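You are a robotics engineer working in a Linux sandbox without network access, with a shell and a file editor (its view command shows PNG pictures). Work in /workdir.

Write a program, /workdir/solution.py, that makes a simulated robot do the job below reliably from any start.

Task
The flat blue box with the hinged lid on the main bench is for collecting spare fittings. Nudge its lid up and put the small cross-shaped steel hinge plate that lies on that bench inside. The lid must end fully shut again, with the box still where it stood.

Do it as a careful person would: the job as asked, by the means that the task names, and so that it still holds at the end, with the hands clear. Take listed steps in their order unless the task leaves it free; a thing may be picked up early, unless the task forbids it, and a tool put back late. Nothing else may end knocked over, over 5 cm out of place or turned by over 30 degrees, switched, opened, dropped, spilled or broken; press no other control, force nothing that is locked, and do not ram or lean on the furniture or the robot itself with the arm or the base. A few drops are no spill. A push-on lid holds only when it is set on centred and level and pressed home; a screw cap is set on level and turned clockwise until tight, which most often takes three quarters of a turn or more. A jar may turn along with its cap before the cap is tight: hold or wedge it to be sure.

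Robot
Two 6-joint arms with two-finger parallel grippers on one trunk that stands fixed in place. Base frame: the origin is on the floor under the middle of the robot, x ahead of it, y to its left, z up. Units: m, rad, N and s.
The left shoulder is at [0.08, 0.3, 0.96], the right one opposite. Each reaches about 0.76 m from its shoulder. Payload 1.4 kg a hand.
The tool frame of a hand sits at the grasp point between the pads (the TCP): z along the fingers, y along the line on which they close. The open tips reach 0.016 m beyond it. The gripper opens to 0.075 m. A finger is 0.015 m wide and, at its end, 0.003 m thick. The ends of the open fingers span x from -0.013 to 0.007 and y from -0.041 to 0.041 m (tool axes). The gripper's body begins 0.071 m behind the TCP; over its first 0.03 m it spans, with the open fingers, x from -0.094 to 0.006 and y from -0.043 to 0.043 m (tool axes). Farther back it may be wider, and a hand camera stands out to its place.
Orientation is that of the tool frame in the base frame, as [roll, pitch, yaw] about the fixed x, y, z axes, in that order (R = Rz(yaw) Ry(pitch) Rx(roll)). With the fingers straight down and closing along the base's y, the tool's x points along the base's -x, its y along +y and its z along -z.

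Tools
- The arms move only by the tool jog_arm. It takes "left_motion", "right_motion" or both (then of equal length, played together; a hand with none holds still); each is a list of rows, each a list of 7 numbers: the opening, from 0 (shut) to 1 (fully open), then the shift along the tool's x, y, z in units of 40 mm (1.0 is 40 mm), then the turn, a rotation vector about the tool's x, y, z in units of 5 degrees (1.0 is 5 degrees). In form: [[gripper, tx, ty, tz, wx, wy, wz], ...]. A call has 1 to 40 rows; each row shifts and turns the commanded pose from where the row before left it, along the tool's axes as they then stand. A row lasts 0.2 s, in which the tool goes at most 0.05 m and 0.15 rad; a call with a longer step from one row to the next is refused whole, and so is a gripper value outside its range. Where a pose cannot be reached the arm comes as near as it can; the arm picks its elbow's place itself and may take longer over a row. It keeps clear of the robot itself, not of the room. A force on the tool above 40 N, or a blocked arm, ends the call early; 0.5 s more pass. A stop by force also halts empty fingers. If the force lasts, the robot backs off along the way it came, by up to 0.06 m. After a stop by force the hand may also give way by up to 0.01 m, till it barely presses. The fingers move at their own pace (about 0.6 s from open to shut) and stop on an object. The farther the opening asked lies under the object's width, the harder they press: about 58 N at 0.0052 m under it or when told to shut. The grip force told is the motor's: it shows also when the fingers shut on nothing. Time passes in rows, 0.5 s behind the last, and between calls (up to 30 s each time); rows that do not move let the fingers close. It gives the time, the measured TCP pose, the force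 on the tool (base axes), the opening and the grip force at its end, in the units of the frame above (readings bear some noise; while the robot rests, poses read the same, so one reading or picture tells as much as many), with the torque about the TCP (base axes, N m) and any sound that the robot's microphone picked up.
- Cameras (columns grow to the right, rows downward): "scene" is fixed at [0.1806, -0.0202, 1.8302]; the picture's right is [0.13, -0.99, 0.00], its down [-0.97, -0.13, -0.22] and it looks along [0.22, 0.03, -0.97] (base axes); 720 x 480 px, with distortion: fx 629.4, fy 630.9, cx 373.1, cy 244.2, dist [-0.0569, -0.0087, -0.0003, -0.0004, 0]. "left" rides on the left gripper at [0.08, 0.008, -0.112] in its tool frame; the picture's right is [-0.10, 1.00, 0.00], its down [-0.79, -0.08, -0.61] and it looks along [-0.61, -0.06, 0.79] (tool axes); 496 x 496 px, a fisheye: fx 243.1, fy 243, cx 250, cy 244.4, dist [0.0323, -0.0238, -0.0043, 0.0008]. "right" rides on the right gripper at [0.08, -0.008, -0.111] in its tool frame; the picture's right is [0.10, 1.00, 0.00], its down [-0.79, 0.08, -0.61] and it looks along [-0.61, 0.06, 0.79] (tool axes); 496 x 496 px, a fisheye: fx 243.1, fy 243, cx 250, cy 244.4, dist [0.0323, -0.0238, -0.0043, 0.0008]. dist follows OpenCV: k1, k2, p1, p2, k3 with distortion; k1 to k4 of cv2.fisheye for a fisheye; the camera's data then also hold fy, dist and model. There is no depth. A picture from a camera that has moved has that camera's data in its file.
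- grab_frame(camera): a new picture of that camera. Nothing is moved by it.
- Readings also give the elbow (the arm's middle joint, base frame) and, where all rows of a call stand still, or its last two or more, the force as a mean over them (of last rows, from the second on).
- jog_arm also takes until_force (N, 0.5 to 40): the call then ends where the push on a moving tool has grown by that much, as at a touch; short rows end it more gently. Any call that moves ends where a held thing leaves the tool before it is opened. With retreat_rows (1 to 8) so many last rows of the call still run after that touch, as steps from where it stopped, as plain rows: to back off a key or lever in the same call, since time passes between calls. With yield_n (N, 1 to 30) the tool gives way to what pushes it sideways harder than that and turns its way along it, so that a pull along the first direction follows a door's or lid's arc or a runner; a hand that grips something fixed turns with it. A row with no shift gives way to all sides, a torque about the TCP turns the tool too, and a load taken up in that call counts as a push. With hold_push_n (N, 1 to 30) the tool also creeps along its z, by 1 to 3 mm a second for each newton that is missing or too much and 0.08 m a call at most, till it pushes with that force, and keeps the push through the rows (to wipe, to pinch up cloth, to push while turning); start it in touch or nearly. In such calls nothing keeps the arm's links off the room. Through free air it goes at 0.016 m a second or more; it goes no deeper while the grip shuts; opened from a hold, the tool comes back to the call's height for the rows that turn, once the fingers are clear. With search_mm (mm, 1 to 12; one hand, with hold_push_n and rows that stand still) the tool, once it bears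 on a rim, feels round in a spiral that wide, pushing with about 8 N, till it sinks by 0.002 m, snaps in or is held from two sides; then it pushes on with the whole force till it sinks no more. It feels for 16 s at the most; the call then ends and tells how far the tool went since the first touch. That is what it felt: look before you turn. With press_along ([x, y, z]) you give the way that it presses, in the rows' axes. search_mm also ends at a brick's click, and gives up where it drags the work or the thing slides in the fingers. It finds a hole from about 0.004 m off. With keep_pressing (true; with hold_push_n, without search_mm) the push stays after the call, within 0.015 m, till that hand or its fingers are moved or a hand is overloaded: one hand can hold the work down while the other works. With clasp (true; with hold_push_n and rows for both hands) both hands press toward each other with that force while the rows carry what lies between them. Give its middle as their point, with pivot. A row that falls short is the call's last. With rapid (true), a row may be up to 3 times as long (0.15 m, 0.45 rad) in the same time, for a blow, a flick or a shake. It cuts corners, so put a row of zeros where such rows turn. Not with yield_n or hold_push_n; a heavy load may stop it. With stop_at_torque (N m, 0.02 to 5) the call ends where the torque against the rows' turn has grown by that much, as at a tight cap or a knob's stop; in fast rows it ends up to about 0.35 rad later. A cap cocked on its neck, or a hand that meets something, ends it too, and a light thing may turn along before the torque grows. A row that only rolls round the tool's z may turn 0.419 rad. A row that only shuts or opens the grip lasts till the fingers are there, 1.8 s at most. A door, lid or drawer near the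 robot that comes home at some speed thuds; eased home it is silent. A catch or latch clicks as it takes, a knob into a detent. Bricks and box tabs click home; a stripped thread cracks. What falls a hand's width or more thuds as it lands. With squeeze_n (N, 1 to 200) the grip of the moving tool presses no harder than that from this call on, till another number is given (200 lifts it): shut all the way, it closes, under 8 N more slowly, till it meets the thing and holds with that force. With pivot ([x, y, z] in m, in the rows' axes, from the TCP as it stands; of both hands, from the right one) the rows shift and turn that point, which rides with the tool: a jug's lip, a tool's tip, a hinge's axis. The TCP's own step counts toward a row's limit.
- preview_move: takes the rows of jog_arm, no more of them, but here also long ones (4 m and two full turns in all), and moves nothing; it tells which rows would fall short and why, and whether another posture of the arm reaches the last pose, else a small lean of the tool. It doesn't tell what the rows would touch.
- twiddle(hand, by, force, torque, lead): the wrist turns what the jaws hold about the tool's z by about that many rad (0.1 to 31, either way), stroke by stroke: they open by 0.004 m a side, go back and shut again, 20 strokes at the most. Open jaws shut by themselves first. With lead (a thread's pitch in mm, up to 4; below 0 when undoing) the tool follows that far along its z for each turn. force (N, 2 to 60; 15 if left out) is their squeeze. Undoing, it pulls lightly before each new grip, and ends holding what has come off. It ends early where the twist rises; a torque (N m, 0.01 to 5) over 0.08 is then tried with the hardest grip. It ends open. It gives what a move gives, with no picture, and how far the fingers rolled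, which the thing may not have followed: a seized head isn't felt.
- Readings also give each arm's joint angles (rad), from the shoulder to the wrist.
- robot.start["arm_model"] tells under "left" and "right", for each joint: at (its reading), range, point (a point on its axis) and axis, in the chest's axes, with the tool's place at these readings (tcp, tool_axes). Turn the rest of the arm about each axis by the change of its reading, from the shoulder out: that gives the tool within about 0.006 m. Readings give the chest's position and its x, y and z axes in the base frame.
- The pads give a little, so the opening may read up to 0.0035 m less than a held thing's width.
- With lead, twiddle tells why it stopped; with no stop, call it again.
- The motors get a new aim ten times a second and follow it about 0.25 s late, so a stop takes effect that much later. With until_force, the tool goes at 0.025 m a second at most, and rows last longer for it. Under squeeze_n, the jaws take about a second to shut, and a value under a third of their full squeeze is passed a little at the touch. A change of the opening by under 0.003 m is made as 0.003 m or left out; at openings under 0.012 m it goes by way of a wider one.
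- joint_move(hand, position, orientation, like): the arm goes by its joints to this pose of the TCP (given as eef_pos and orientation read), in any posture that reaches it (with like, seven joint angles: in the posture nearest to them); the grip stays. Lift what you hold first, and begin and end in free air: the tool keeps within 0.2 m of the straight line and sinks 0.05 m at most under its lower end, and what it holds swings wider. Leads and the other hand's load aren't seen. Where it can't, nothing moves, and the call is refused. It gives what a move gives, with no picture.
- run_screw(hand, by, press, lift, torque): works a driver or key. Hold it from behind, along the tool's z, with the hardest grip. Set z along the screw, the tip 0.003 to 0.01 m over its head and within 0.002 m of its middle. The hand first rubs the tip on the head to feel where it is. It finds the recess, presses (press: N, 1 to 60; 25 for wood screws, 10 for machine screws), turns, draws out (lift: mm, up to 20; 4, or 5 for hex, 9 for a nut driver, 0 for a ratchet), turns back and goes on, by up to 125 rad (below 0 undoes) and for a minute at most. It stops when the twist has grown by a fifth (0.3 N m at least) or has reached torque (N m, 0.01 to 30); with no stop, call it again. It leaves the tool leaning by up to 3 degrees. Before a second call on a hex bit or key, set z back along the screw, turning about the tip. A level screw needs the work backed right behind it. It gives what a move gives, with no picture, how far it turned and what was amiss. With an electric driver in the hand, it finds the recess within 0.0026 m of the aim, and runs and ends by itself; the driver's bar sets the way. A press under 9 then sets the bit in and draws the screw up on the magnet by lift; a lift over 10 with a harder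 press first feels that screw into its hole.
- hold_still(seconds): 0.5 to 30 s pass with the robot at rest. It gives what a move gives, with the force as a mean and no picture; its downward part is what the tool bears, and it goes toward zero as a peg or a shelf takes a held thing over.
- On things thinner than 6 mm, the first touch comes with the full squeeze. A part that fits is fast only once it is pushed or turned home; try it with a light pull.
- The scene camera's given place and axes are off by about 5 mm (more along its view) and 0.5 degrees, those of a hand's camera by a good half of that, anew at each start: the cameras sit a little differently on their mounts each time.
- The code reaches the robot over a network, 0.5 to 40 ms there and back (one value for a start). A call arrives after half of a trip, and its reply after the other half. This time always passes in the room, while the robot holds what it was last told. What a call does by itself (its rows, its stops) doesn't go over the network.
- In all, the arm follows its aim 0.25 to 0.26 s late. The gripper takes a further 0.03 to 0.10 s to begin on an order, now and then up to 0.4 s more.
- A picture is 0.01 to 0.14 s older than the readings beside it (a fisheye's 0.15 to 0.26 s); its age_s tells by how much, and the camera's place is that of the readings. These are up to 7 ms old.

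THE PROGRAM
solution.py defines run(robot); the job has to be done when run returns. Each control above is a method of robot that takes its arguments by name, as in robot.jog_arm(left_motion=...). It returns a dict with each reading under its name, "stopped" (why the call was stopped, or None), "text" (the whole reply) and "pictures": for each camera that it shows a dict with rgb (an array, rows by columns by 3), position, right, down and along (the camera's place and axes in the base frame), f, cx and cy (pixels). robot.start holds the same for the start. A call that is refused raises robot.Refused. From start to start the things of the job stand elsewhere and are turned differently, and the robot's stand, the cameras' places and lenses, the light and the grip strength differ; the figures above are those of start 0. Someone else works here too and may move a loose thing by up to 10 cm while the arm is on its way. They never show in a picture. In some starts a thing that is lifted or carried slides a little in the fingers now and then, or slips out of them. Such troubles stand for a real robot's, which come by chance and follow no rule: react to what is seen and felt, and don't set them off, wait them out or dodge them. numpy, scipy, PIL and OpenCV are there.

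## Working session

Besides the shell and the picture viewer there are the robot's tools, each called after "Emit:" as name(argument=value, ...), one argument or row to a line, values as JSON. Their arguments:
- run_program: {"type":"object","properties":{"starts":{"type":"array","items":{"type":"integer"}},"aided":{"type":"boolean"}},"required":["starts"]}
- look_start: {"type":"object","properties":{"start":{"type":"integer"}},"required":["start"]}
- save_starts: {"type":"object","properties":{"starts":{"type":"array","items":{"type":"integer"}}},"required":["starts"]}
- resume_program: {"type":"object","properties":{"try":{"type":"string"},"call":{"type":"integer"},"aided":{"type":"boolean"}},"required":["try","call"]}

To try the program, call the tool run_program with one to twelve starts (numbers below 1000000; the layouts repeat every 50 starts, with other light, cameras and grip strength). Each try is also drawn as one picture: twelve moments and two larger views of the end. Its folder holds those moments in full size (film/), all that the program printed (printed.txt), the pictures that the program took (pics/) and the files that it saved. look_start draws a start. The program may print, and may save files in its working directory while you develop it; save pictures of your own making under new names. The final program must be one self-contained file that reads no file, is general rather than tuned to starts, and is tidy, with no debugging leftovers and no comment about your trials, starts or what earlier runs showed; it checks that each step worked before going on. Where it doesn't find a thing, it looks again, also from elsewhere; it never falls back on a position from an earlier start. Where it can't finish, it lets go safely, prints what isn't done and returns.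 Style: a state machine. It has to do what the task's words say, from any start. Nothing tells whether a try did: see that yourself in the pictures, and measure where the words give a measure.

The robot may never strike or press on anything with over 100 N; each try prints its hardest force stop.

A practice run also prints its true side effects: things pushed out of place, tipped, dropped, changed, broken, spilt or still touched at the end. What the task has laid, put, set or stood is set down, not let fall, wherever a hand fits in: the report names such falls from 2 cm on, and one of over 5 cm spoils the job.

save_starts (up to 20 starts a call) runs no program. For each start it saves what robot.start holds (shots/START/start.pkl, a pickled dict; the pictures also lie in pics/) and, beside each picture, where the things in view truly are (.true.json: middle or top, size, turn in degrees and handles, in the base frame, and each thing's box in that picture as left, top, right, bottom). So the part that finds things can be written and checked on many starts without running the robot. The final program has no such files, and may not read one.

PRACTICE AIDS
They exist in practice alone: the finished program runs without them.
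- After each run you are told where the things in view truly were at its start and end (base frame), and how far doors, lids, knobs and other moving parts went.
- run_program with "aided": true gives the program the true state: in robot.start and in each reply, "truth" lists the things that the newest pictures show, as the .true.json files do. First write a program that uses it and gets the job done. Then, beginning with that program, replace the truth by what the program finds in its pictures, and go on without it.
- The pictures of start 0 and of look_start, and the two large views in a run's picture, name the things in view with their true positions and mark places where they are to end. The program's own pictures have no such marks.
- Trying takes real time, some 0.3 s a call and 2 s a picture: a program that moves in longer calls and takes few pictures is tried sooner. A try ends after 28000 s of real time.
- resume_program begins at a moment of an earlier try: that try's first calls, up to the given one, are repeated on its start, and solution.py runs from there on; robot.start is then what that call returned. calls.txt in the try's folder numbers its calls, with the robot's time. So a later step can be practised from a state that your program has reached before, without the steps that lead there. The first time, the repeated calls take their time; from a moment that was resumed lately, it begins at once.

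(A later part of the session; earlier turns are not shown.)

```bash
cd /workdir; cat dev/trk.py; cat dev/harness.py
```

```text
import numpy as np,cv2
from scipy.spatial.transform import Rotation as Rot
from scipy.ndimage import map_coordinates,gaussian_filter1d
BENCH=0.88
def unit(v): v=np.asarray(v,float);return v/(np.linalg.norm(v,axis=-1,keepdims=True)+1e-12)
def rotv(v): return Rot.from_rotvec(v).as_matrix()
class Cam:
    def __init__(s,pic):
        s.rgb=pic['rgb'];s.p=np.array(pic['position'],float)
        U,_,V=np.linalg.svd(np.c_[pic['right'],pic['down'],pic['along']]);s.R=U@V
        s.K=np.array([[pic['f'],0,pic['cx']],[0,pic.get('fy',pic['f']),pic['cy']],[0,0,1.]]);s.D=np.array(pic['dist'],float);s.fish=pic['model']=='fisheye';s.f=pic['f']
    def rays(s,uv):
        uv=np.asarray(uv,float).reshape(-1,2)
        if s.fish:
            x=(uv-s.K[:2,2])/s.K.diagonal()[:2];rd=np.linalg.norm(x,axis=1)+1e-12;th=rd.copy();k=s.D
            for _ in range(12):
                t=th*th;th=rd/(1+t*(k[0]+t*(k[1]+t*(k[2]+t*k[3]))))
            return np.c_[x*(np.sin(th)/rd)[:,None],np.cos(th)]
        x=cv2.undistortPoints(uv[:,None],s.K,s.D)[:,0];return unit(np.c_[x,np.ones(len(x))])
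    def pix(s,X):
        X=np.asarray(X,float).reshape(-1,3)
        if s.fish:
            r=np.linalg.norm(X[:,:2],axis=1)+1e-12;th=np.minimum(np.arctan2(r,X[:,2]),1.45);t=th*th;k=s.D
            x=X[:,:2]*(th*(1+t*(k[0]+t*(k[1]+t*(k[2]+t*k[3]))))/r)[:,None]
        else:
            x=X[:,:2]/X[:,2:];t=(x*x).sum(1);x=x*(1+t*(s.D[0]+t*(s.D[1]+t*s.D[4])))[:,None]
        return x*s.K.diagonal()[:2]+s.K[:2,2]
def sample(img,P): return map_coordinates(img,[P[...,1],P[...,0]],order=1,mode='nearest')
def rim(X):
    m=unit(X.mean(0));a=unit(np.cross(m,[.3,.9,.1]));b=np.cross(m,a)
    g=np.c_[X@a,X@b]/np.maximum(X@m,1e-3)[:,None]
    return X[cv2.convexHull((g*1000).astype(np.float32),returnPoints=False)[:,0]],m
def cone(X,rays):
    V,m=rim(X);N=unit(np.cross(V,np.roll(V,-1,0)));N*=-np.sign(N@m)[:,None]
    return (rays@N.T).max(1)
def rimpix(cam,X):
    V,_=rim(X);return cam.pix(np.linspace(V,np.roll(V,-1,0),6,endpoint=False,axis=1))
def corners(*spans): return np.array(np.meshgrid(*spans)).reshape(3,-1).T
def gripper_solids(width):
    h=width/2;out=[corners([-.094,.006],[-.043,.043],[-.085,-.064]),corners([-.075,-.014],[-.03,.03],[-.2,-.085])]
    for s in(1,-1):
        out.append(np.vstack([corners([-.008,.006],[s*h,s*(h+.003)],[.016]),corners([-.065,.006],[s*h,s*(h+.024)],[-.045,-.066])]))
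    return out
def gripper_mask(cam,Rm,pm,width):
    m=np.zeros(cam.rgb.shape[:2],np.uint8)
    for S in gripper_solids(width): cv2.fillPoly(m,[rimpix(cam,(S-pm)@Rm).round().astype(np.int32)],1)
    return cv2.dilate(m,cv2.getStructuringElement(cv2.MORPH_ELLIPSE,(13,13)))
def blueness(rgb):
    f=cv2.GaussianBlur(rgb.astype(np.float32),(0,0),0.7)
    return (f[...,2]-f[...,0])/(f[...,2]+f[...,0]+20)
def outline(cam,near,hidden):
    f=cam.rgb.astype(np.float32);c=blueness(cam.rgb);lum=f.mean(2);lit=lum>22
    neutral=np.median(c[420:470,215:285]) if cam.fish else np.percentile(c[lit&(near==0)],75)+.02
    weak=cv2.morphologyEx(((c>neutral+.07)&lit).astype(np.uint8),cv2.MORPH_OPEN,np.ones((3,3)))
    n,lab,st,_=cv2.connectedComponentsWithStats(weak)
    votes=np.bincount(lab[(c>neutral+.18)&(near>0)],minlength=n);votes[0]=0
    d=cv2.GaussianBlur(f[...,2]-f[...,0],(0,0),0.6);out=[np.zeros((0,2))];blue=np.zeros_like(weak)
    for i in np.nonzero(votes>max(60,.04*votes.max()))[0]:
        blue|=(lab==i)
        ct=max(cv2.findContours((lab==i).astype(np.uint8),cv2.RETR_EXTERNAL,cv2.CHAIN_APPROX_NONE)[0],key=len)[:,0].astype(float)
        sm=gaussian_filter1d(ct,2.5,axis=0,mode='wrap');tg=unit(np.roll(sm,-1,0)-np.roll(sm,1,0));nr=np.c_[-tg[:,1],tg[:,0]]
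        s=np.arange(-4,4.01,.25);P=sm[:,None]+nr[:,None]*s[None,:,None];pr=sample(d,P)
        g=np.clip(pr[:,:-1]-pr[:,1:],0,None)**2;pts=sm+nr*((g*(s[:-1]+.125)).sum(1)/(g.sum(1)+1e-9))[:,None]
        robot=(sample(lum,P[:,-1])<100)&(sample(c,P[:,-1])>neutral-.07)
        ok=(pr[:,0]-pr[:,-1]>15)&(sample(lum,P[:,-1])>25)&(pts.min(1)>4)&(pts[:,0]<f.shape[1]-5)&(pts[:,1]<f.shape[0]-5)&(sample(hidden,pts)==0)
        if cam.fish: ok&=~robot&(np.linalg.norm(pts-cam.K[:2,2],axis=1)<250)
        out.append(pts[ok])
    return np.vstack(out)[::2],blue
PAR=np.array([0.0237, 0.008, 0.0068, 0.0059, 0.0005, 0.0673, 0.0022, 0.0731, 0.0028, 0.0101, 0.0381, 0.0231, 0.0345, 0.0722, 0.05, 0.039, 0.0785, 0.0028, 0.0431, -0.0004, -0.0005, 0.0006])
def ring(par,w,d,n=9):
    ph=np.radians(np.linspace(0,90,n));rr=max(par[0]-d*par[11],0.003)
    q=np.c_[.105+par[19]-d-rr+rr*np.cos(ph),.069+par[20]-d-rr+rr*np.sin(ph),np.full(n,w)]
    return np.vstack([q,q[::-1]*[-1,1,1],q*[-1,-1,1],q[::-1]*[1,-1,1]])
def bar(u0,u1,v,w,r):
    t=np.linspace(0,2*np.pi,10,endpoint=False)
    return np.vstack([np.c_[np.full(10,u),v+r*np.cos(t),w+r*np.sin(t)] for u in(u0,u1)])
HINGE=np.array([0,-.071,.044])
class Shape:
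    def __init__(s,par):
        s.base=[np.vstack([ring(par,*r) for r in[(0,par[1]),(.003,par[2]),(.008,par[3]),(par[18]-.0005,par[21])]]),bar(par[15],par[16],-.071,.044,par[17]),bar(-par[16],-par[15],-.071,.044,par[17])]
        s.lid=[np.vstack([ring(par,*r) for r in[(par[18]+.0005,par[4]),(par[5],par[6]),(par[7]-.004,par[8]),(par[7]-.0015,par[9]),(par[7],par[10])]]),bar(-par[12],par[12],par[13],par[14],.003)]
        r=ring(par,par[18],0.0005,5);s.seam=np.vstack([np.linspace(a,b,int(np.linalg.norm(a-b)/.008)+1,endpoint=False) for a,b in zip(r,np.roll(r,-1,0))])
        s.tan=unit(np.roll(s.seam,-1,0)-np.roll(s.seam,1,0));s.nrm=np.cross(s.tan,[0,0,1])
        s.free=~((s.seam[:,1]>.06)&(abs(s.seam[:,0])<.04))&~((s.seam[:,1]<-.06)&(abs(abs(s.seam[:,0])-.06)<.025))
    def parts(s,ang):
        R=rotv([ang,0,0]);return s.base+[(P-HINGE)@R.T+HINGE for P in s.lid]
SHAPE=Shape(PAR)
def jac(f,x,h=1e-4):
    f0=f(x);return f0,np.array([(f(x+h*e)-f0)/h for e in np.eye(len(x))]).T
class View:
    """x = shift (3), turn (3) of the camera about `about`, lid angle"""
    def __init__(s,cam,about,c,Rb,hidden=None,ang=0.):
        s.cam,s.about,s.c,s.Rb=cam,about,c,Rb;s.hidden=np.zeros(cam.rgb.shape[:2],np.uint8) if hidden is None else hidden
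        near=np.zeros_like(s.hidden);R,t=s.pose(np.zeros(7))
        for P in SHAPE.parts(ang): cv2.fillPoly(near,[rimpix(cam,P@R.T+t).round().astype(np.int32)],1)
        s.pts,s.blue=outline(cam,cv2.dilate(near,np.ones((21,21))),s.hidden);s.rays=cam.rays(s.pts) if len(s.pts) else np.zeros((0,3))
        s.si=np.zeros(0,int);s.sr=np.zeros((0,3))
    def pose(s,x):
        D=rotv(x[3:6]);Rc=D@s.cam.R;pc=s.about+x[:3]+D@(s.cam.p-s.about)
        return Rc.T@s.Rb,Rc.T@(s.c-pc)
    def res(s,x,sh=None):
        sh=sh or SHAPE;R,t=s.pose(x)
        a=np.min([cone(P@R.T+t,s.rays) for P in sh.parts(x[6])],0)
        b=(unit(np.cross(sh.seam[s.si]@R.T+t,sh.tan[s.si]@R.T))*s.sr).sum(1)
        return np.r_[a,b]*s.cam.f
    def find_seam(s,x,reach):
        R,t=s.pose(x);X=SHAPE.seam@R.T+t;P=s.cam.pix(X);n=s.cam.pix(X+R[:,2]*.001)-P;px=np.linalg.norm(n,axis=1);n=unit(n)
        tg=np.c_[-n[:,1],n[:,0]];k=np.arange(-reach,reach+.01,.25);lum=s.cam.rgb.astype(np.float32).mean(2)
        tg=unit(s.cam.pix(X+SHAPE.tan@R.T*.001)-P)
        def prof(o): return np.mean([sample(lum,P[:,None]+n[:,None]*(k+o)[None,:,None]+tg[:,None]*q) for q in(-2,-1,0,1,2)],0)
        m=prof(0);v=(np.minimum(prof(-2.5),prof(2.5))-m)/(m+20);j=v.argmax(1);Q=P+n*k[j][:,None]
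        ok=SHAPE.free&((unit(-X)*(SHAPE.nrm@R.T)).sum(1)>.3)&(v.max(1)>.08)&(sample(s.hidden,Q)==0)&(sample(s.blue,Q+4*n)>0)&(sample(s.blue,Q-4*n)>0)&(j>0)&(j<len(k)-1)
        s.si=np.nonzero(ok)[0];s.sp=Q[ok];s.sr=s.cam.rays(Q[ok]) if ok.any() else np.zeros((0,3))
    def solve(s,x,x0,sg,scales):
        for sc in scales:
            r,J=jac(s.res,x);w=1/(1+(r/sc)**2)**2/max(sc,1.5)**2
            A=J.T@(w[:,None]*J)+np.diag(1/sg**2);x=x-np.linalg.solve(A,J.T@(w*r)+(x-x0)/sg**2)
        s.cov=np.linalg.inv(A);return x
    def fit(s,x0,sg,seam=True):
        x=s.solve(x0.copy(),x0,sg,[30,20,14,10,7,5,4,3,2.5,2])
        if seam and s.cam.fish:
            s.find_seam(x,6);x=s.solve(x,x0,sg,[4,3,2]);s.find_seam(x,3)
        x=s.solve(x,x0,sg,[2,1.5,1.5]);r=s.res(x);s.good=np.mean(abs(r)<1.5) if len(r) else 0
        return x
def draw(v,x,Z=2,sh=None):
    im=cv2.resize(v.cam.rgb[...,::-1].copy(),None,fx=Z,fy=Z,interpolation=cv2.INTER_CUBIC);R,t=v.pose(x)
    for P in (sh or SHAPE).parts(x[6]):
        cv2.polylines(im,[((rimpix(v.cam,P@R.T+t)+.5)*Z*16-8).astype(np.int32)],True,(0,0,255),1,cv2.LINE_AA,4)
    for p in v.pts: cv2.circle(im,tuple(((p+.5)*Z).astype(int)),1,(0,255,0),-1)
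    if len(v.si):
        for p in v.sp: cv2.circle(im,tuple(((p+.5)*Z).astype(int)),2,(0,255,255),-1)
    cv2.drawContours(im,[c*Z for c in cv2.findContours(v.hidden,cv2.RETR_LIST,cv2.CHAIN_APPROX_NONE)[0]],-1,(255,0,255),1)
    return im
def boxpose(things):
    B=[x for x in things if x['name']=='lunch box' and 'centre' in x][0];L=[x for x in things if x['name']=='lunch box lid'][0]
    ax=np.array(L['axis']);yaw=np.arctan2(ax[1],ax[0]);d=np.array(L['handles'][0])-L['pivot']
    if abs(L['now'])<20: yaw=np.arctan2(d[1],d[0])-np.pi/2
    return np.r_[B['centre'][:2],BENCH],rotv([0,0,yaw])
def handview(pic,r,hand,c,Rb,ang=0.,mount=np.zeros(3)):
    cam=Cam(pic);p=np.array(r[hand+'_eef_pos']);R=Rot.from_euler('xyz',r[hand+'_orientation']).as_matrix()
    cam.p=cam.p+R@mount
    return View(cam,p,c,Rb,gripper_mask(cam,R.T@cam.R,R.T@(cam.p-p),r[hand+'_gripper_width']),ang)
SG_HAND=np.array([.012]*3+[.07]*3+[1e-4]);SG_SCENE=np.array([.006,.006,.008]+[.01]*3+[1e-4])
TIP_SEEN=np.array([0.0035,0.0015,0.0178])
def find_tip(cam,Rm,pm,width,side):
    X=TIP_SEEN*[1,side,1]+[0,side*width/2,0]
    P=cam.pix((np.array([X,X+[-.001,side*.003,-.012]])-pm)@Rm);a=unit(P[0]-P[1]);b=np.array([-a[1],a[0]])
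    i,j=np.meshgrid(np.arange(-26,14,.25),np.arange(-20,20,.25),indexing='ij')
    lum=sample(cv2.GaussianBlur(cam.rgb.astype(np.float32)[...,0],(0,0),.6),P[0]+i[...,None]*a+j[...,None]*b)
    dark=np.percentile(lum[:40,50:110],30);ground=np.percentile(lum[80:],30)
    if ground<1.35*dark+10: return None
    n,lab=cv2.connectedComponents((lum<(dark+ground)/2).astype(np.uint8))
    k=np.bincount(lab[:20,50:110].ravel(),minlength=n+1)[1:].argmax()+1;m=lab==k;wid=m.sum(1)*.25
    rows=np.nonzero(wid>=2.)[0]
    if not len(rows) or rows[-1]>len(wid)-6 or rows[-1]<40: return None
    e=rows[-1]
    if wid[e-16:e].max()>14: return None
    return P[0]+i[e,0]*a+j[e-12:e+1][m[e-12:e+1]].mean()*b
def mount_shift(pic,r,hand,full=False):
    cam=Cam(pic);p=np.array(r[hand+'_eef_pos']);R=Rot.from_euler('xyz',r[hand+'_orientation']).as_matrix();Rm,pm=R.T@cam.R,R.T@(cam.p-p);w=r[hand+'_gripper_width']
    T=[find_tip(cam,Rm,pm,w,s) for s in(1,-1)]
    if any(t is None for t in T): return None
    X=np.array([TIP_SEEN*[1,s,1]+[0,s*w/2,0] for s in(1,-1)])
    f=lambda d:np.r_[(cam.pix((X-pm-d)@Rm)-T).ravel()/.6,d/.003]
    d=np.zeros(3)
    for _ in range(3): r0,J=jac(f,d);d=d-np.linalg.lstsq(J,r0,rcond=None)[0]
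    return (d,f(d)[:4]*.6,T) if full else d
import pickle, time
np.set_printoptions(precision=4,suppress=True,linewidth=200)
class H:
    def __init__(s,robot):
        s.r=robot;s.last=robot.start;s.log=[('start',{},robot.start)]
        s.cmd={h:s.pose(h) for h in('left','right')};s.g={h:min(1,robot.start[h+'_gripper_width']/0.075) for h in('left','right')}
    def pose(s,h): return np.array(s.last[h+'_eef_pos']),Rot.from_euler('xyz',s.last[h+'_orientation']).as_matrix()
    def call(s,name,**k):
        o=getattr(s.r,name)(**k);s.log.append((name,k,o))
        if 'left_eef_pos' in o: s.last=o
        return o
    def save(s): pickle.dump(s.log,open('log.pkl','wb'))
    def rows(s,h,way,g=None,step=0.03,turn=0.12):
        p,R=s.cmd[h];out=[]
        if g is not None: s.g[h]=g
        for p1,R1 in way:
            p1=np.array(p1,float)
            rv=Rot.from_matrix(R.T@R1).as_rotvec()
            n=int(max(1,np.ceil(np.linalg.norm(p1-p)/step),np.ceil(np.linalg.norm(rv)/turn)))
            dp=(p1-p)/n
            for i in range(n):
                out.append([s.g[h],*(R.T@dp/0.04),*(rv/n/np.radians(5))]);R=R@Rot.from_rotvec(rv/n).as_matrix()
            p=p1
        s.cmd[h]=(p,R)
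        return [[float(x) for x in r] for r in out]
    def go(s,h,way,g=None,step=0.03,turn=0.12,tail=0,**k):
        rows=s.rows(h,way,g,step,turn)+[[s.g[h],0,0,0,0,0,0]]*tail
        for i in range(0,len(rows),40):
            o=s.call('jog_arm',**{h+'_motion':rows[i:i+40]},**k)
            if o['stopped']: break
        s.rep(h,o);return o
    def jm(s,h,p,R):
        o=s.call('joint_move',hand=h,position=[float(x) for x in p],orientation=[float(x) for x in Rot.from_matrix(R).as_euler('xyz')])
        s.cmd[h]=(np.array(p,float),R);s.rep(h,o);return o
    def rep(s,h,o):
        p,R=s.pose(h);pc,Rc=s.cmd[h]
        print(len(s.log)-1,h,'t',o['time_s'],'p',p,'err mm',((p-pc)*1e3).round(1),'deg',np.degrees(Rot.from_matrix(R@Rc.T).as_rotvec()).round(1),'F',o[h+'_ft_force'],'w',o[h+'_gripper_width'],'stop',o['stopped'],list(o.get('pictures',{})),s.lid(o))
    def lid(s,o):
        t=o.get('truth')
        if not t: return ''
        if isinstance(t,dict): t=t.get('things',t)
        try: return [(x.get('now'),) if x['name']=='lunch box lid' else (x['centre'],x['yaw'],x['tilt']) for x in t if x['name'].startswith('lunch') and 'centre' in x]
        except Exception as e: return str(t)[:300]
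    def thing(s,name,o=None):
        t=(o or s.r.start)['truth']
        return [x for x in t if x['name']==name and 'centre' in x][0]
def frame(z,x):
    z=np.array(z,float);z/=np.linalg.norm(z);x=np.array(x,float);x=x-z*(x@z);x/=np.linalg.norm(x)
    return np.c_[x,np.cross(z,x),z]
UP=np.array([0,0,1.]);TIP=np.array([0,0,.016])
class S(H):
    def __init__(s,robot):
        H.__init__(s,robot);s.err={h:np.zeros(6) for h in('left','right')};s.c,s.Rb=boxpose(robot.start['truth']);s.k=0;s.quiet=True
        s.mount={h:mount_shift(robot.start['pictures'][h],robot.start,h) if robot.start['time_s']==0 else None for h in('left','right')}
    def rep(s,h,o):
        if not s.quiet: H.rep(s,h,o)
        elif o['stopped']: print('stop',len(s.log)-1,o['stopped'][:90])
    def W(s,u,v,w): return s.c+s.Rb@[u,v,w]
    def look(s,h,ang=0.,free=False):
        o=s.call('grab_frame',camera=h);v=handview(o['pictures'][h],s.last,h,s.c,s.Rb,ang,s.mount[h])
        sg=SG_HAND.copy();sg[6]=.3 if free else 1e-4
        x=v.fit(np.r_[s.err[h],ang],sg);s.err[h]=x[:6];s.k+=1;cv2.imwrite(f'fit{s.k:02d}_{h}.png',draw(v,x))
        s.quiet or print('look',h,(x[:3]*1e3).round(1),np.degrees(x[3:]).round(1),round(v.good,2),'tip',s.tipbox(h))
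    def true(s,h):
        p,R=s.pose(h);return p+s.err[h][:3],rotv(s.err[h][3:])@R
    def tipbox(s,h):
        p,R=s.true(h);return (s.Rb.T@(p+R@TIP-s.c)*1e3).round(1)
    def read_for(s,h,tip,R): return tip-R@TIP-s.err[h][:3],rotv(-s.err[h][3:])@R
    def servo(s,h,tip,R,tol=.0015,n=6,**k):
        p,Rr=s.read_for(h,tip,R);s.go(h,[(p,Rr)],**k)
        for i in range(n):
            pm,Rm=s.pose(h);pc,Rc=s.cmd[h]
            if np.linalg.norm(p-pm)<tol: break
            s.go(h,[(pc+(p-pm),Rr@Rm.T@Rc)])
    def shift(s,h,d,**k):
        p,R=s.cmd[h];return s.go(h,[(p+d,R)],**k)
    def state(s,tag=''):
        o=s.last;t=[x for x in o['truth'] if x['name'].startswith('lunch') and 'centre' in x]
        a=[x['now'] for x in t if 'now' in x];b=[((s.Rb.T@(x['centre']-s.c)*1e3).round(0).tolist(),x['yaw'],x['tilt']) for x in t if 'yaw' in x]
        snd=[l for l in o['text'].split('\n') if 'sound' in l or 'heard' in l or 'click' in l]
        print(tag,len(s.log)-1,'lid',a,b,*[f"{h[0]} {s.tipbox(h)} lag{(s.Rb.T@(s.cmd[h][0]-s.pose(h)[0])*1e3).round(0)} w{o[h+'_gripper_width']} g{o[h+'_grasp_force']} F{(s.Rb.T@o[h+'_ft_force']).round(0)}" for h in('left','right')],snd or '')
def aim(nrm,psi,tau,cam):
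    """fingers toward a wall with outward normal nrm, swung by psi, tilted down by tau, closing upright, camera on side cam"""
    z=rotv([0,0,np.radians(psi)])@(-nrm)*np.cos(np.radians(tau))-UP*np.sin(np.radians(tau))
    return frame(z,cam*np.cross(UP,z))
KJ=np.array([78,74,76,13,12,11.])
def jacobian(h,q):
    p,R,_=fk(h,q);o=[]
    for e in np.eye(6):
        p1,R1,_=fk(h,q+1e-6*e);o.append(np.r_[p1-p,Rot.from_matrix(R1@R.T).as_rotvec()]/1e-6)
    return np.array(o).T
def wallframe(nrm,psi,tau,cam,lead=0.):
    """closing line lies in the wall (leaning out at the top by lead)"""
    z=rotv([0,0,np.radians(psi)])@(-nrm)*np.cos(np.radians(tau))-UP*np.sin(np.radians(tau))
    m=nrm*np.cos(np.radians(lead))-UP*np.sin(np.radians(lead));y=unit(np.cross(m,z));x=np.cross(y,z)
    if x@np.cross(UP,z)*cam<0: x=-x
    return frame(z,x)
def hull(width):
    h=width/2;P=[corners([-.094,.006],[-.045,.045],[-.085,-.055]),corners([.06,.1],[-.022,.022],[-.135,-.095])]
    t=np.linspace(0,2*np.pi,12,endpoint=False);P.append(np.c_[-.044+.03*np.cos(t),.03*np.sin(t),np.full(12,-.2)])
    for s in(1,-1): P+=[corners([-.006,.006],[s*h,s*(h+.003)],[.016]),corners([-.065,.006],[s*h,s*(h+.027)],[-.05])]
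    return np.vstack(P)
class F(S):
    def __init__(s,robot):
        S.__init__(s,robot);s.goal={};s.bias={h:np.zeros(6) for h in('left','right')};s.wr={h:np.zeros(6) for h in('left','right')}
    def q(s,h): return np.delete(s.last[h+'_joint angles'],2)
    def qdes(s,h):
        tip,R=s.goal[h];q,m=ik(h,*s.read_for(h,tip,R));assert q is not None,(h,m)
        return q
    def qcmd(s,h):
        q=s.qdes(h);R=s.goal[h][1];w=s.wr[h].copy();w[3:]+=np.cross(R@TIP,w[:3])
        return q+s.bias[h]+jacobian(h,q).T@w/KJ*np.array([1.15,1.15,1.15,1.06,1.06,1.06])
    def send(s,hands=('left','right'),n=1,g={},tail=0,step=.03,**k):
        C={h:fk(h,s.qcmd(h))[:2] for h in hands}
        for h in hands:
            n=max(n,int(np.ceil(np.linalg.norm(C[h][0]-s.cmd[h][0])/step)),int(np.ceil(Rot.from_matrix(C[h][1]@s.cmd[h][1].T).magnitude()/.12)))
        M={}
        for h in hands:
            (p0,R0),(p1,R1)=s.cmd[h],C[h];rv=Rot.from_matrix(R0.T@R1).as_rotvec();g0=s.g[h];g1=g.get(h,g0);rows=[]
            for i in range(1,n+1): rows+=s.rows(h,[(p0+(p1-p0)*i/n,R0@rotv(rv*i/n))],g0+(g1-g0)*i/n,1,1)
            M[h+'_motion']=rows+[[float(g1),0,0,0,0,0,0]]*tail
        o=s.call('jog_arm',**M,**k)
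        if o['stopped'] or 'short' in o['text']: print('!!',o['stopped'],[l[:200] for l in o['text'].split('\n') if 'short' in l])
        return o
    def settle(s,hands,tol=.0012,n=5,**k):
        s.send(hands,**k)
        for i in range(n):
            todo=[]
            for h in hands:
                e=s.qdes(h)-s.q(h);d=jacobian(h,s.q(h))@e
                if np.linalg.norm(d[:3])>tol or np.linalg.norm(d[3:])>.012: s.bias[h]=np.clip(s.bias[h]+e,-.06,.06);todo.append(h)
            if not todo: break
            s.send(todo)
    def force(s,h):
        q=s.q(h);qc=ik(h,*s.cmd[h])[0];w=np.linalg.solve(jacobian(h,q).T,KJ*(qc-q));return w
    def st(s,tag='',hands=('left','right')):
        o=s.last;t=[x for x in o['truth'] if x['name'].startswith('lunch') and 'centre' in x]
        a=[x['now'] for x in t if 'now' in x];b=[((s.Rb.T@(x['centre']-s.c)*1e3).round(0).tolist(),x['yaw'],x['tilt']) for x in t if 'yaw' in x]
        snd=[l for l in o['text'].split('\n') if 'sound' in l or 'heard' in l or 'click' in l]
        print(tag,len(s.log)-1,'lid',a,*b,*[f"| {h[0]} {s.tipbox(h)} rot{np.degrees(s.Rb.T@Rot.from_matrix(s.true(h)[1]@s.goal[h][1].T).as_rotvec()).round(1)} w{o[h+'_gripper_width']*1e3:.0f} g{o[h+'_grasp_force']} F{(s.Rb.T@o[h+'_ft_force']).round(0)}" for h in hands],snd or '')
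def twotip(lo,up,n,gam):
    """pose with the wall-side corners of the two tips at lo and up, flat face to the wall, leaning out by gam"""
    y=unit(up-lo);m=unit(n-y*(n@y));d=np.cross(m,y);d=d*-np.sign(d[2])
    z=d*np.cos(np.radians(gam))-m*np.sin(np.radians(gam));R=frame(z,-m)
    return (lo+up)/2-R[:,0]*.005,R,np.linalg.norm(up-lo)-.003
def steep(n,t,gam,beta):
    g,b=np.radians([gam,beta]);z=-n*np.sin(g)+np.cos(g)*(t*np.sin(b)-UP*np.cos(b));return frame(z,-n)
def travel(s,h,tip,R,g=None):
    q0=ik(h,*s.cmd[h])[0];q1,m=ik(h,*s.read_for(h,tip,R));assert m>0,m
    n=int(np.ceil(abs(q1-q0).max()/.1))+1;way=[fk(h,q0+(q1-q0)*i/n)[:2] for i in range(1,n+1)]
    s.quiet or print('travel',h,'low',round(min((hull(.075)@R.T+p)[:,2].min() for p,R in way)-BENCH,3))
    s.go(h,way,g=g,step=.045,turn=.14);s.goal[h]=(tip,R)
F.travel=travel
SLOPE=np.array([-.0225,0,-.001])
def sloped(pt,m,t,beta):
    """sloped face on pt, pressing along m; fingers swung by beta toward t"""
    d=np.cross(m,t);d=d*-np.sign(d[2]);d=d*np.cos(np.radians(beta))+t*np.sin(np.radians(beta))
    R=frame(m+d,d-m);return pt+R@(TIP-SLOPE),R
def lidnow(s):
    t=s.last['truth'];L=[x for x in t if x['name']=='lunch box lid'][0];B=[x for x in t if x['name']=='lunch box' and 'centre' in x][0]
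    return L['now'],B['tilt']
def st2(s,tag,h):
    o=s.last;t=o['truth'];L=[x for x in t if x['name']=='lunch box lid'][0];B=[x for x in t if x['name']=='lunch box' and 'centre' in x][0]
    f=lambda v:' '.join('%.0f'%x for x in v)
    snd=[l for l in o['text'].split('\n') if 'sound' in l or 'heard' in l or 'click' in l]
    print(tag,len(s.log)-1,'lid',L['now'],'tilt',B['tilt'],'tab',f(s.Rb.T@(L['handles'][0]-s.c)*1e3),'tip',f(s.tipbox(h)),'w%.0f'%(o[h+'_gripper_width']*1e3),'F',f(s.Rb.T@o[h+'_ft_force']),'T',f(s.Rb.T@o[h+'_wrist_torque']*10),snd or '')
F.lidnow=lidnow;F.st2=st2
def peek(s,h,tag=''):
    o=s.call('grab_frame',camera=h);ang=np.radians(s.lidnow()[0]);c,Rb=boxpose(s.last['truth']);v=handview(o['pictures'][h],s.last,h,c,Rb,ang,s.mount[h])
    sg=SG_HAND.copy();sg[:3]=.02;x=v.fit(np.r_[s.err[h],ang],sg);s.k+=1;cv2.imwrite(f'fit{s.k:02d}_{h}.png',draw(v,x))
    p,R=s.pose(h);p=p+x[:3];R=rotv(x[3:6])@R;w=s.last[h+'_gripper_width']/2+.0015
    T=[Rb.T@(p+R@[.005,k*w,.016]-c)*1e3 for k in(1,-1)];z=Rb.T@R[:,2]
    print('  peek',tag,*[t.round(1) for t in T],'lean %.0f'%np.degrees(np.arcsin(-z[1])),'err',(Rb.T@x[:3]*1e3).round(0),np.degrees(Rb.T@x[3:6]).round(1),round(v.good,2))
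F.peek=peek
```

```bash
cd /workdir; cat dev/e17.py; echo ------; cat dev/e12.py; echo -----; cat dev/e19.py; echo ----; cat dev/srch.py dev/mont.py; cat shots/38/pics/000_scene.true.json | head -c 3500
```

```text
FLEX=.00055
def run(robot):
    h=F(robot);n=h.Rb[:,1];u=h.Rb[:,0];L,Rt='left','right'
    for a in(L,Rt):
        if h.mount[a] is None: h.mount[a]=np.zeros(3)
    try:
        for a in(L,Rt): h.shift(a,UP*.11)
        lo=h.W(-.043,.0672,.024)
        A,RA,d=twotip(lo,h.W(0.014,.0715,.040),n,27)
        t=np.radians(38);RB=frame(n*np.cos(t)-UP*np.sin(t),-UP);E=h.W(-.03,-.069,.056);B=E+RB[:,0]*.005
        for a,t,R,g in((Rt,B-n*.02,RB,.8),(L,A+n*.02,RA,d/.075)):
            h.travel(a,t+UP*.09,R,g);h.goal[a]=(t+UP*.04,R);h.send([a]);h.look(a);h.goal[a]=(t,R);h.settle([a],tol=.003)
        h.look(L);h.goal={L:(A+n*.004,RA),Rt:(B-n*.004,RB)};h.settle([L,Rt])
        def load(N,ang=0.):
            T=rotv(-n*np.radians(ang));h.goal[L]=(lo+T@(A-lo)-n*FLEX*N,T@RA);h.goal[Rt]=(B+n*.0002*N,RB)
            f=-n*N;h.wr[L]=np.r_[f,np.cross(lo-A,f)];b=(n-.5*UP)*N;h.wr[Rt]=np.r_[b,0,0,0]
        for N in(4,14,23,30): load(N);o=h.send(n=2)
        h.st2('press',L);h.st2('brace',Rt);out=[]
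        for ang in range(3,28,3):
            if o['stopped']: return
            load(N,ang);o=h.send([L]);out.append((ang,*h.lidnow(),round(h.Rb[:,1]@o['left_wrist_torque'],1),round(h.Rb[:,2]@o['left_wrist_torque'],1)))
            if h.lidnow()[1]>=4 or h.lidnow()[0]>2: break
        print(' '.join(str(np.array(x).tolist()) for x in out[-5:]));h.st2('end',L);h.peek(L)
        for N in(20,10,3,0): load(N,ang);h.send(n=2)
        h.goal={L:(A+n*.03,RA),Rt:(B-n*.03,RB)};h.send(n=3)
        if h.lidnow()[0]<1: return
        h.goal[L]=(A+n*.03+UP*.08,RA);h.send([L]);h.c,h.Rb=boxpose(h.last['truth'])
        R=frame(-UP+.3*np.array([1,-.3,0]),[-.8,-.6,0]);h.travel(L,h.W(0,.045,.10),R,0);h.settle([L]);h.look(L,np.radians(2.6));h.goal[L]=(h.W(0,.045,.082),R);h.settle([L])
        fz=[]
        for i in range(22):
            h.shift(L,-UP*.005);fz.append((h.lidnow()[0],round(h.last['left_ft_force'][2])))
            if h.lidnow()[0]<.2: break
        print(len(fz),fz[-4:]);h.shift(L,UP*.09)
    finally: h.save()
------
def run(robot):
    h=F(robot);n=h.Rb[:,1];u=h.Rb[:,0];L,Rt='left','right'
    try:
        for a in(L,Rt): h.shift(a,UP*.11)
        lo=h.W(-.028,.0647,.020)
        def pose(w): return twotip(lo,h.W(0.008,.070,w),n,26)
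        A,RA,d=pose(.037);m=unit(n-.6*UP);E=h.W(-.02,-.0645,.0695);B,RB=sloped(E,m,u,25)
        for a,t,R,g in((Rt,B-m*.02,RB,0),(L,A+n*.02,RA,d/.075)):
            h.travel(a,t+UP*.10,R,g);h.goal[a]=(t+UP*.04,R);h.send([a]);h.look(a);h.goal[a]=(t,R);h.settle([a]);h.look(a)
        h.goal={L:(A+n*.004,RA),Rt:(B-m*.004,RB)};h.settle([L,Rt]);h.look(L);h.look(Rt);h.settle([L,Rt]);h.st('near')
        h.goal={L:(A,RA),Rt:(B,RB)}
        for N in(4,10,18,28):
            f=-n*N;h.wr[L]=np.r_[f,np.cross(lo-A,f)];b=(n-.6*UP)*N;h.wr[Rt]=np.r_[b,np.cross(E-B,b)];h.send(n=2);h.st('press')
        h.call('grab_frame',camera=L);h.call('grab_frame',camera=Rt)
        for w in(.040,.043,.046,.049,.052,.055,.058,.061):
            A,RA,d=pose(w);h.goal[L]=(A,RA);h.wr[L]=np.r_[f,np.cross(lo-A,f)];h.send([L],g={L:d/.075});h.st('open',[L]);h.call('grab_frame',camera=L)
        h.call('grab_frame',camera='scene');h.st('end')
    finally: h.save()
-----
def run(robot):
    h=F(robot);n=h.Rb[:,1];u=h.Rb[:,0];L,Rt='left','right'
    for a in(L,Rt):
        if h.mount[a] is None: h.mount[a]=np.zeros(3)
    try:
        for a in(L,Rt): h.shift(a,UP*.11)
        lo=h.W(-.057,.0672,.024);tab=h.W(.014,.075,.048)
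        A,RA,d=twotip(lo,h.W(0.017,.0715,.040),n,30)
        t=np.radians(38);RB=frame(n*np.cos(t)-UP*np.sin(t),-UP);E=h.W(-.042,-.069,.056);B=E+RB[:,0]*.005
        for a,t,R,g in((Rt,B-n*.02,RB,.8),(L,A+n*.02,RA,d/.075)):
            h.travel(a,t+UP*.09,R,g);h.goal[a]=(t+UP*.04,R);h.send([a]);h.look(a);h.goal[a]=(t,R);h.settle([a],tol=.003)
        h.look(L);h.goal={L:(A+n*.004,RA),Rt:(B-n*.004,RB)};h.settle([L,Rt])
        def load(N,Nb,up=0.,ang=0.):
            T=rotv(-n*np.radians(ang));h.goal[L]=(lo+T@(A-lo),T@RA);h.goal[Rt]=(B,RB)
            f1=-n*.3*up+UP*up;f0=-n*(N-.3*up)-UP*up*.65
            h.wr[L]=np.r_[f0+f1,np.cross(lo-A,f0)+np.cross(tab-A,f1)];h.wr[Rt]=np.r_[(n-.42*UP)*Nb,0,0,0]
        for N in(4,14,24,31): load(N,N);o=h.send(n=2)
        Nb=N
        for i in range(2):
            if o['stopped']: return
            N+=np.clip(34-n@o['left_ft_force'],-3,3)*.8;Nb+=np.clip(33-np.linalg.norm(o['right_ft_force']),-3,3)*.8;load(N,Nb);o=h.send()
        h.st2('press %.0f'%N,L);h.st2('brace %.0f'%Nb,Rt);out=[]
        for k in range(1,12):
            if o['stopped']: return
            load(N,Nb,2.2*k,.7*k);o=h.send([L]);out.append('%d:%.1f,%d z%.0f T%.0f,%.0f'%(k,*h.lidnow(),h.tipbox(L)[2],n@o['left_wrist_torque']*10,o['left_wrist_torque'][2]*10))
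            if h.lidnow()[1]>=6 or h.lidnow()[0]>2: break
        print(' | '.join(out[-6:]));h.st2('end',L)
        for N in(20,10,3,0): load(N,N,N/34*2.2*k,.7*k);h.send(n=2)
        h.goal={L:(A+n*.03,RA),Rt:(B-n*.03,RB)};h.send(n=3)
        if h.lidnow()[0]<1: return
        h.goal[L]=(A+n*.03+UP*.08,RA);h.send([L]);h.c,h.Rb=boxpose(h.last['truth'])
        R=frame(-UP+.3*np.array([1,-.3,0]),[-.8,-.6,0]);h.travel(L,h.W(0,.045,.10),R,0);h.settle([L]);h.look(L,np.radians(2.6));h.goal[L]=(h.W(0,.045,.082),R);h.settle([L])
        fz=[]
        for i in range(22):
            h.shift(L,-UP*.005);fz.append((h.lidnow()[0],round(h.last['left_ft_force'][2])))
            if h.lidnow()[0]<.2: break
        print(len(fz),fz[-3:]);h.shift(L,UP*.09)
    finally: h.save()
----
import sys,json,pickle
exec(open('/workdir/dev/kin.py').read().split("if __name__")[0]);exec(open('/workdir/dev/trk.py').read());exec(open('/workdir/dev/harness.py').read())
def box(n): return boxpose(json.load(open(f'/workdir/shots/{n}/pics/000_scene.true.json'))['things'])
if __name__=='__main__':
  c,Rb=box(0)
  for h,sg in(('left',-1),('right',1)):
    nrm=Rb[:,0]*sg;print(h,nrm)
    for psi in(20,30,40,50):
      for tau in(12,16,20,25):
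        for cam in(1,-1):
          R=wallframe(nrm,-sg*psi,tau,cam);tip=c+Rb@[sg*.101,.025,.038];p=tip-R@TIP
          q,m=ik(h,p,R);P=hull(.045)@R.T+p
          if m>0: print(psi,tau,cam,round(m,2),'zmin',((P[:,2]-BENCH)*1e3).min().round(),'wall',np.sort((P-tip)@nrm*1e3)[[0,8]].round(),'ytilt',np.degrees(np.arccos(abs(R[2,1]))).round(),q.round(2))
import sys
from PIL import Image
# usage: mont.py out cols size files...
out,cols,size=sys.argv[1],int(sys.argv[2]),int(sys.argv[3]);F=sys.argv[4:]
ims=[]
for f in F:
    i=Image.open(f).convert('RGB')
    if i.width==i.height: i=i.rotate(180)
    ims.append(i.resize((size,size*i.height//i.width),Image.BICUBIC))
h=max(i.height for i in ims)
im=Image.new('RGB',(size*cols,h*((len(F)+cols-1)//cols)))
for k,i in enumerate(ims): im.paste(i,(size*(k%cols),h*(k//cols)))
im.save(out)
{"time_s": 0.0, "things": [{"name": "hinge plate", "centre": [0.505, 0.274, 0.884], "size": [0.05, 0.036, 0.009], "yaw": -70.0, "tilt": 0, "foot_top_z": [0.88, 0.889], "box": [200, 217, 233, 241]}, {"name": "lunch box", "top": [0.479, 0.034, 0.884], "size": [0.182, 0.11], "yaw": 161.0}, {"name": "round knob", "centre": [0.535, -0.238, 0.892], "size": [0.03, 0.03, 0.025], "yaw": 90.0, "tilt": 0, "foot_top_z": [0.88, 0.905], "box": [524, 196, 543, 215]}, {"name": "lunch box", "centre": [0.479, 0.034, 0.901], "size": [0.21, 0.138, 0.043], "yaw": 161.0, "tilt": 0, "foot_top_z": [0.88, 0.923], "box": [307, 198, 427, 307]}, {"name": "lunch box lid", "centre": [0.48, 0.037, 0.947], "handles": [[0.502, 0.102, 0.93]], "moves": "turns", "axis": [0.95, -0.32, 0.0], "pivot": [0.456, -0.033, 0.924], "now": -0.0, "shut_open": [0.0, 105.0], "box": [304, 160, 425, 305]}, {"name": "filled trim board", "centre": [0.7, -0.35, 0.889], "size": [0.24, 0.13, 0.018], "yaw": -88.0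, "tilt": 0, "foot_top_z": [0.88, 0.898], "box": [512, 77, 665, 156]}, {"name": "freshly glued block", "centre": [0.41, 0.69, 0.905], "size": [0.1, 0.046, 0.05], "yaw": -88.0, "tilt": 0, "foot_top_z": [0.88, 0.93]}, {"name": "freshly glued block", "centre": [0.47, 0.69, 0.905], "size": [0.1, 0.046, 0.05], "yaw": -90.0, "tilt": 0, "foot_top_z": [0.88, 0.93]}, {"name": "dark pine sample", "centre": [0.575, 0.64, 0.89], "size": [0.16, 0.06, 0.02], "yaw": -87.0, "tilt": 0, "foot_top_z": [0.88, 0.9], "box": [-5, 171, 50, 212]}, {"name": "middle runner screw", "centre": [0.74, 0.35, 0.91], "moves": "slides", "axis": [0.0, 0.0, -1.0], "now": 0.0, "shut_open": [0.0, 0.014], "box": [174, 92, 181, 100]}, {"name": "right runner screw", "centre": [0.74, 0.24, 0.896], "moves": "slides", "axis": [0.0, 0.0, -1.0], "now": 0.014, "shut_open": [0.0, 0.014], "box": [240, 95, 245, 101]}, {"name": "mitred return piece", "centre": [0.67, -0.55, 0.889], "size": [0.05, 0.07, 0.018], "yaw": -90.0, "tilt": 0, "foot_top_z": [0.88, 0.898], "box": [685, 109, 724, 150]}]}
```

View /workdir/start0/pics/000_scene.png

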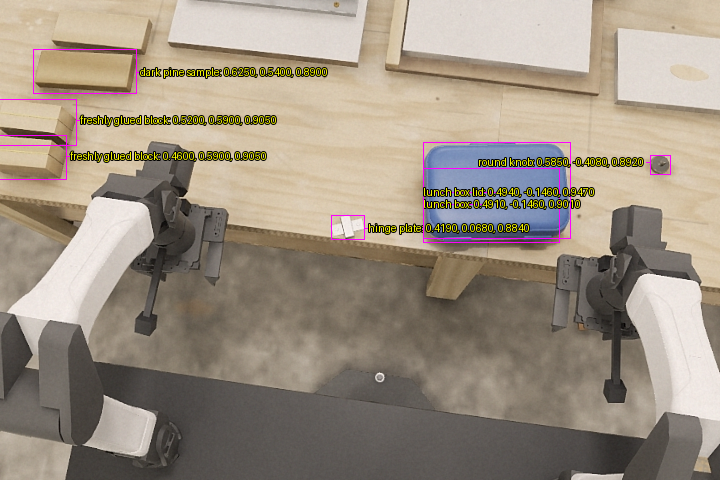

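```bash
cd /workdir/dev; for i in 2 3 4 5 6 7 8 9 10; do echo "## e$i"; sed -n 1,14p e$i.py | cut -c1-190 | grep -v "^def run\|try:\|finally" | head -8; done; ls ../runs | tr '\n' ' '
```

```text
## e2
def boxframe(h):
    B=h.thing('lunch box');L=h.thing('lunch box lid');c=np.array(B['centre']);c[2]=0.88
    n=np.array(L['handles'][0])-np.array(L['pivot']);n[2]=0;n/=np.linalg.norm(n)
    return c,n,np.cross([0,0,1],n)
    h=H(robot)
        c,n,t=boxframe(h);up=np.array([0,0,1.])
        for a in('left','right'):
            p,R=h.cmd[a];o=h.go(a,[(p+[0,0,.10],R)])
## e3
def boxframe(h):
    B=h.thing('lunch box');L=h.thing('lunch box lid');c=np.array(B['centre']);c[2]=0.88
    n=np.array(L['handles'][0])-np.array(L['pivot']);n[2]=0;n/=np.linalg.norm(n)
    return c,n,np.cross([0,0,1],n)
    h=H(robot)
        c,n,t=boxframe(h);up=np.array([0,0,1.])
        h.g['left']=0
        p,R=h.cmd['left']
## e4
    h=H(robot);D=[]
    rng=np.random.default_rng(0)
        for a in('left','right'):
            p,R=h.cmd[a];o=h.go(a,[(p+[0,0,.10],R)])
        for a,q0 in (('left',[.3,.2,1.5,.3,1.8,-.5]),('right',[.2,.65,.9,.2,1.3,.6])):
            q=np.array(q0);p,R,_=fk(a,q);print(p);h.jm(a,p,R)
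            for k in range(40):
                dq=rng.choice([-1,1],6)*rng.choice([.004,.01,.02,.05],6)
## e5
Ro=frame([.45,.89,-.05],[-1,0,0]);cam=np.array([.33,-.17,1.14]);po=cam-Ro@[.08,-.008,-.111]
VIEWS=[(g,np.array([.45,.06,1.07]),frame([.45,-.22,-.87],x)) for g,x in((0,[-.89,.45,0]),(1,[.45,.89,0]),(0,[.45,.89,0]))]
    h=H(robot);h.rep=lambda *a:None
        for a in('left','right'):
            p,R=h.cmd[a];o=h.go(a,[(p+[0,0,.10],R)])
        h.jm('right',po,Ro)
        for g,p,R in VIEWS:
            h.jm('left',p,R);h.go('left',[(p,R)],g=g,tail=4);h.call('grab_frame',camera='right')
## e6
    h=S(robot);n=h.Rb[:,1]
        for a in('left','right'): h.shift(a,UP*.11)
        RA=aim(n,35,17,-1);RB=aim(-n,-35,25,1)
        A=h.W(0,.10,.037);B=h.W(0,-.095,.033)
        for a,t,R in(('left',A,RA),('right',B,RB)):
            p,Rr=h.read_for(a,t+UP*.10,R);h.jm(a,p,Rr);h.go(a,[(p-UP*.05,Rr)],g=0);h.look(a);h.servo(a,t,R);h.look(a);h.servo(a,t,R)
        h.state()
## e7
    h=S(robot);n=h.Rb[:,1]
    h.err={'left':np.r_[np.array([1.9,-.7,-12.8])/1e3,np.radians([2,.1,1.4])],'right':np.r_[np.array([-6.4,2.8,.6])/1e3,np.radians([.1,-.4,-.9])]}
    h.g={'left':0,'right':0}
        RA=aim(n,35,17,-1);RB=aim(-n,-35,25,1)
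        h.servo('right',h.W(0,-.076,.035),RB);h.servo('left',h.W(0,.082,.036),RA);h.look('left');h.state('near')
        for i in range(8):
            r=h.rows('right',[(h.cmd['right'][0]+n*.003,h.cmd['right'][1])]);l=h.rows('left',[(h.cmd['left'][0]-n*.003,h.cmd['left'][1])])
            h.call('jog_arm',left_motion=l,right_motion=r);h.state('push')
## e8
    h=S(robot);a='left'
        for b in('left','right'): h.shift(b,UP*.11)
        def rebox(): h.c=np.r_[h.thing('lunch box',h.last)['centre'][:2],BENCH];h.Rb=boxpose(h.last['truth'])[1]
        nrm=-h.Rb[:,0];R=aim(nrm,10,20,-1)
        p,Rr=h.read_for(a,h.W(-.135,.02,.13),R);h.jm(a,p,Rr);h.go(a,[(p-UP*.05,Rr)],g=0);h.look(a)
        h.servo(a,h.W(-.125,.02,.06),R);h.look(a)
        for w in(.062,.052,.040,.033,.025,.017):
            h.servo(a,h.W(-.113,.02,w),R);c0=h.c.copy()
## e9
    h=S(robot);a='right'
        h.shift(a,UP*.11)
        for tilt in(15,35):
            R=frame([np.sin(np.radians(tilt)),0,-np.cos(np.radians(tilt))],[-1,0,-.5])
            p=np.array([.52,-.45,.91]);h.jm(a,p+UP*.05,R);h.go(a,[(p,R)],g=0)
            for d in([0,0,-.03],[0,0,-.05],[0,0,-.07],[0,0.02,-.07],[0,0.04,-.07],[0,-.02,-.07],[0,-.04,-.07],[.02,0,-.07],[-.02,0,-.07],[-.04,0,-.07],[0,0,-.09],[0,0,0.03]):
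                o=h.go(a,[(p+d,R)],step=.02);o=h.call('hold_still',seconds=.5)
                CM.append((h.cmd[a],o))
## e10
    h=F(robot);n=h.Rb[:,1];u=h.Rb[:,0];L,Rt='left','right'
        for a in(L,Rt): h.shift(a,UP*.11)
        RA=aim(n,35,17,-1);z=unit(.45*n+np.array([.35,0,-1]));RB=frame(z,[-1,0,0])
        for a,t,R in((L,h.W(0,.10,.037),RA),(Rt,h.W(0,-.060,.09),RB)):
            h.travel(a,t+UP*.1,R,0);h.goal[a]=(t+UP*.04,R);h.send([a]);h.look(a);h.goal[a]=(t,R);h.settle([a]);h.look(a);h.settle([a])
        h.goal[Rt]=(h.W(0,-.060,.077),RB);h.settle([Rt]);h.goal[Rt]=(h.W(0,-.060,.073),RB)
        for D,H in((8,0),(16,4),(25,8),(32,12)):
            h.wr[Rt][:3]=-UP*D+n*H;h.send([Rt],n=3);h.st('press',[Rt])
004_start22 005_start22 006_start22 007_start22 007_start48 008_start48 009_start48 010_start48 011_start0 012_start48 013_start48 014_start48 015_start22 016_start22 017_start38 018_start38 019_start48 020_start38 021_start38 022_start38 023_start38 024_start38 025_start38 026_start38 027_start38 028_start38 029_start38 030_start38 031_start38 032_start38 033_start138 033_start188 033_start238 033_start38 033_start88 034_start138 034_start188 034_start238 
```

```bash
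cd /workdir; ls runs/033_start138 runs/033_start138/pics; python dev/mont.py dev/m0.png 4 400 runs/033_start138/fit0[1-3]*.png runs/033_start188/fit01*.png runs/033_start238/fit0[1-3]*.png runs/033_start88/fit01*.png
```

```text
runs/033_start138:
calls.txt
film
film.png
fit01_right.png
fit02_left.png
fit03_left.png
fit04_left.png
log.pkl
pics
printed.txt
solution.py

runs/033_start138/pics:
000_left.json
000_left.png
000_right.json
000_right.png
000_scene.json
000_scene.png
006_right.json
006_right.png
012_left.json
012_left.png
015_left.json
015_left.png
038_left.json
038_left.png
```

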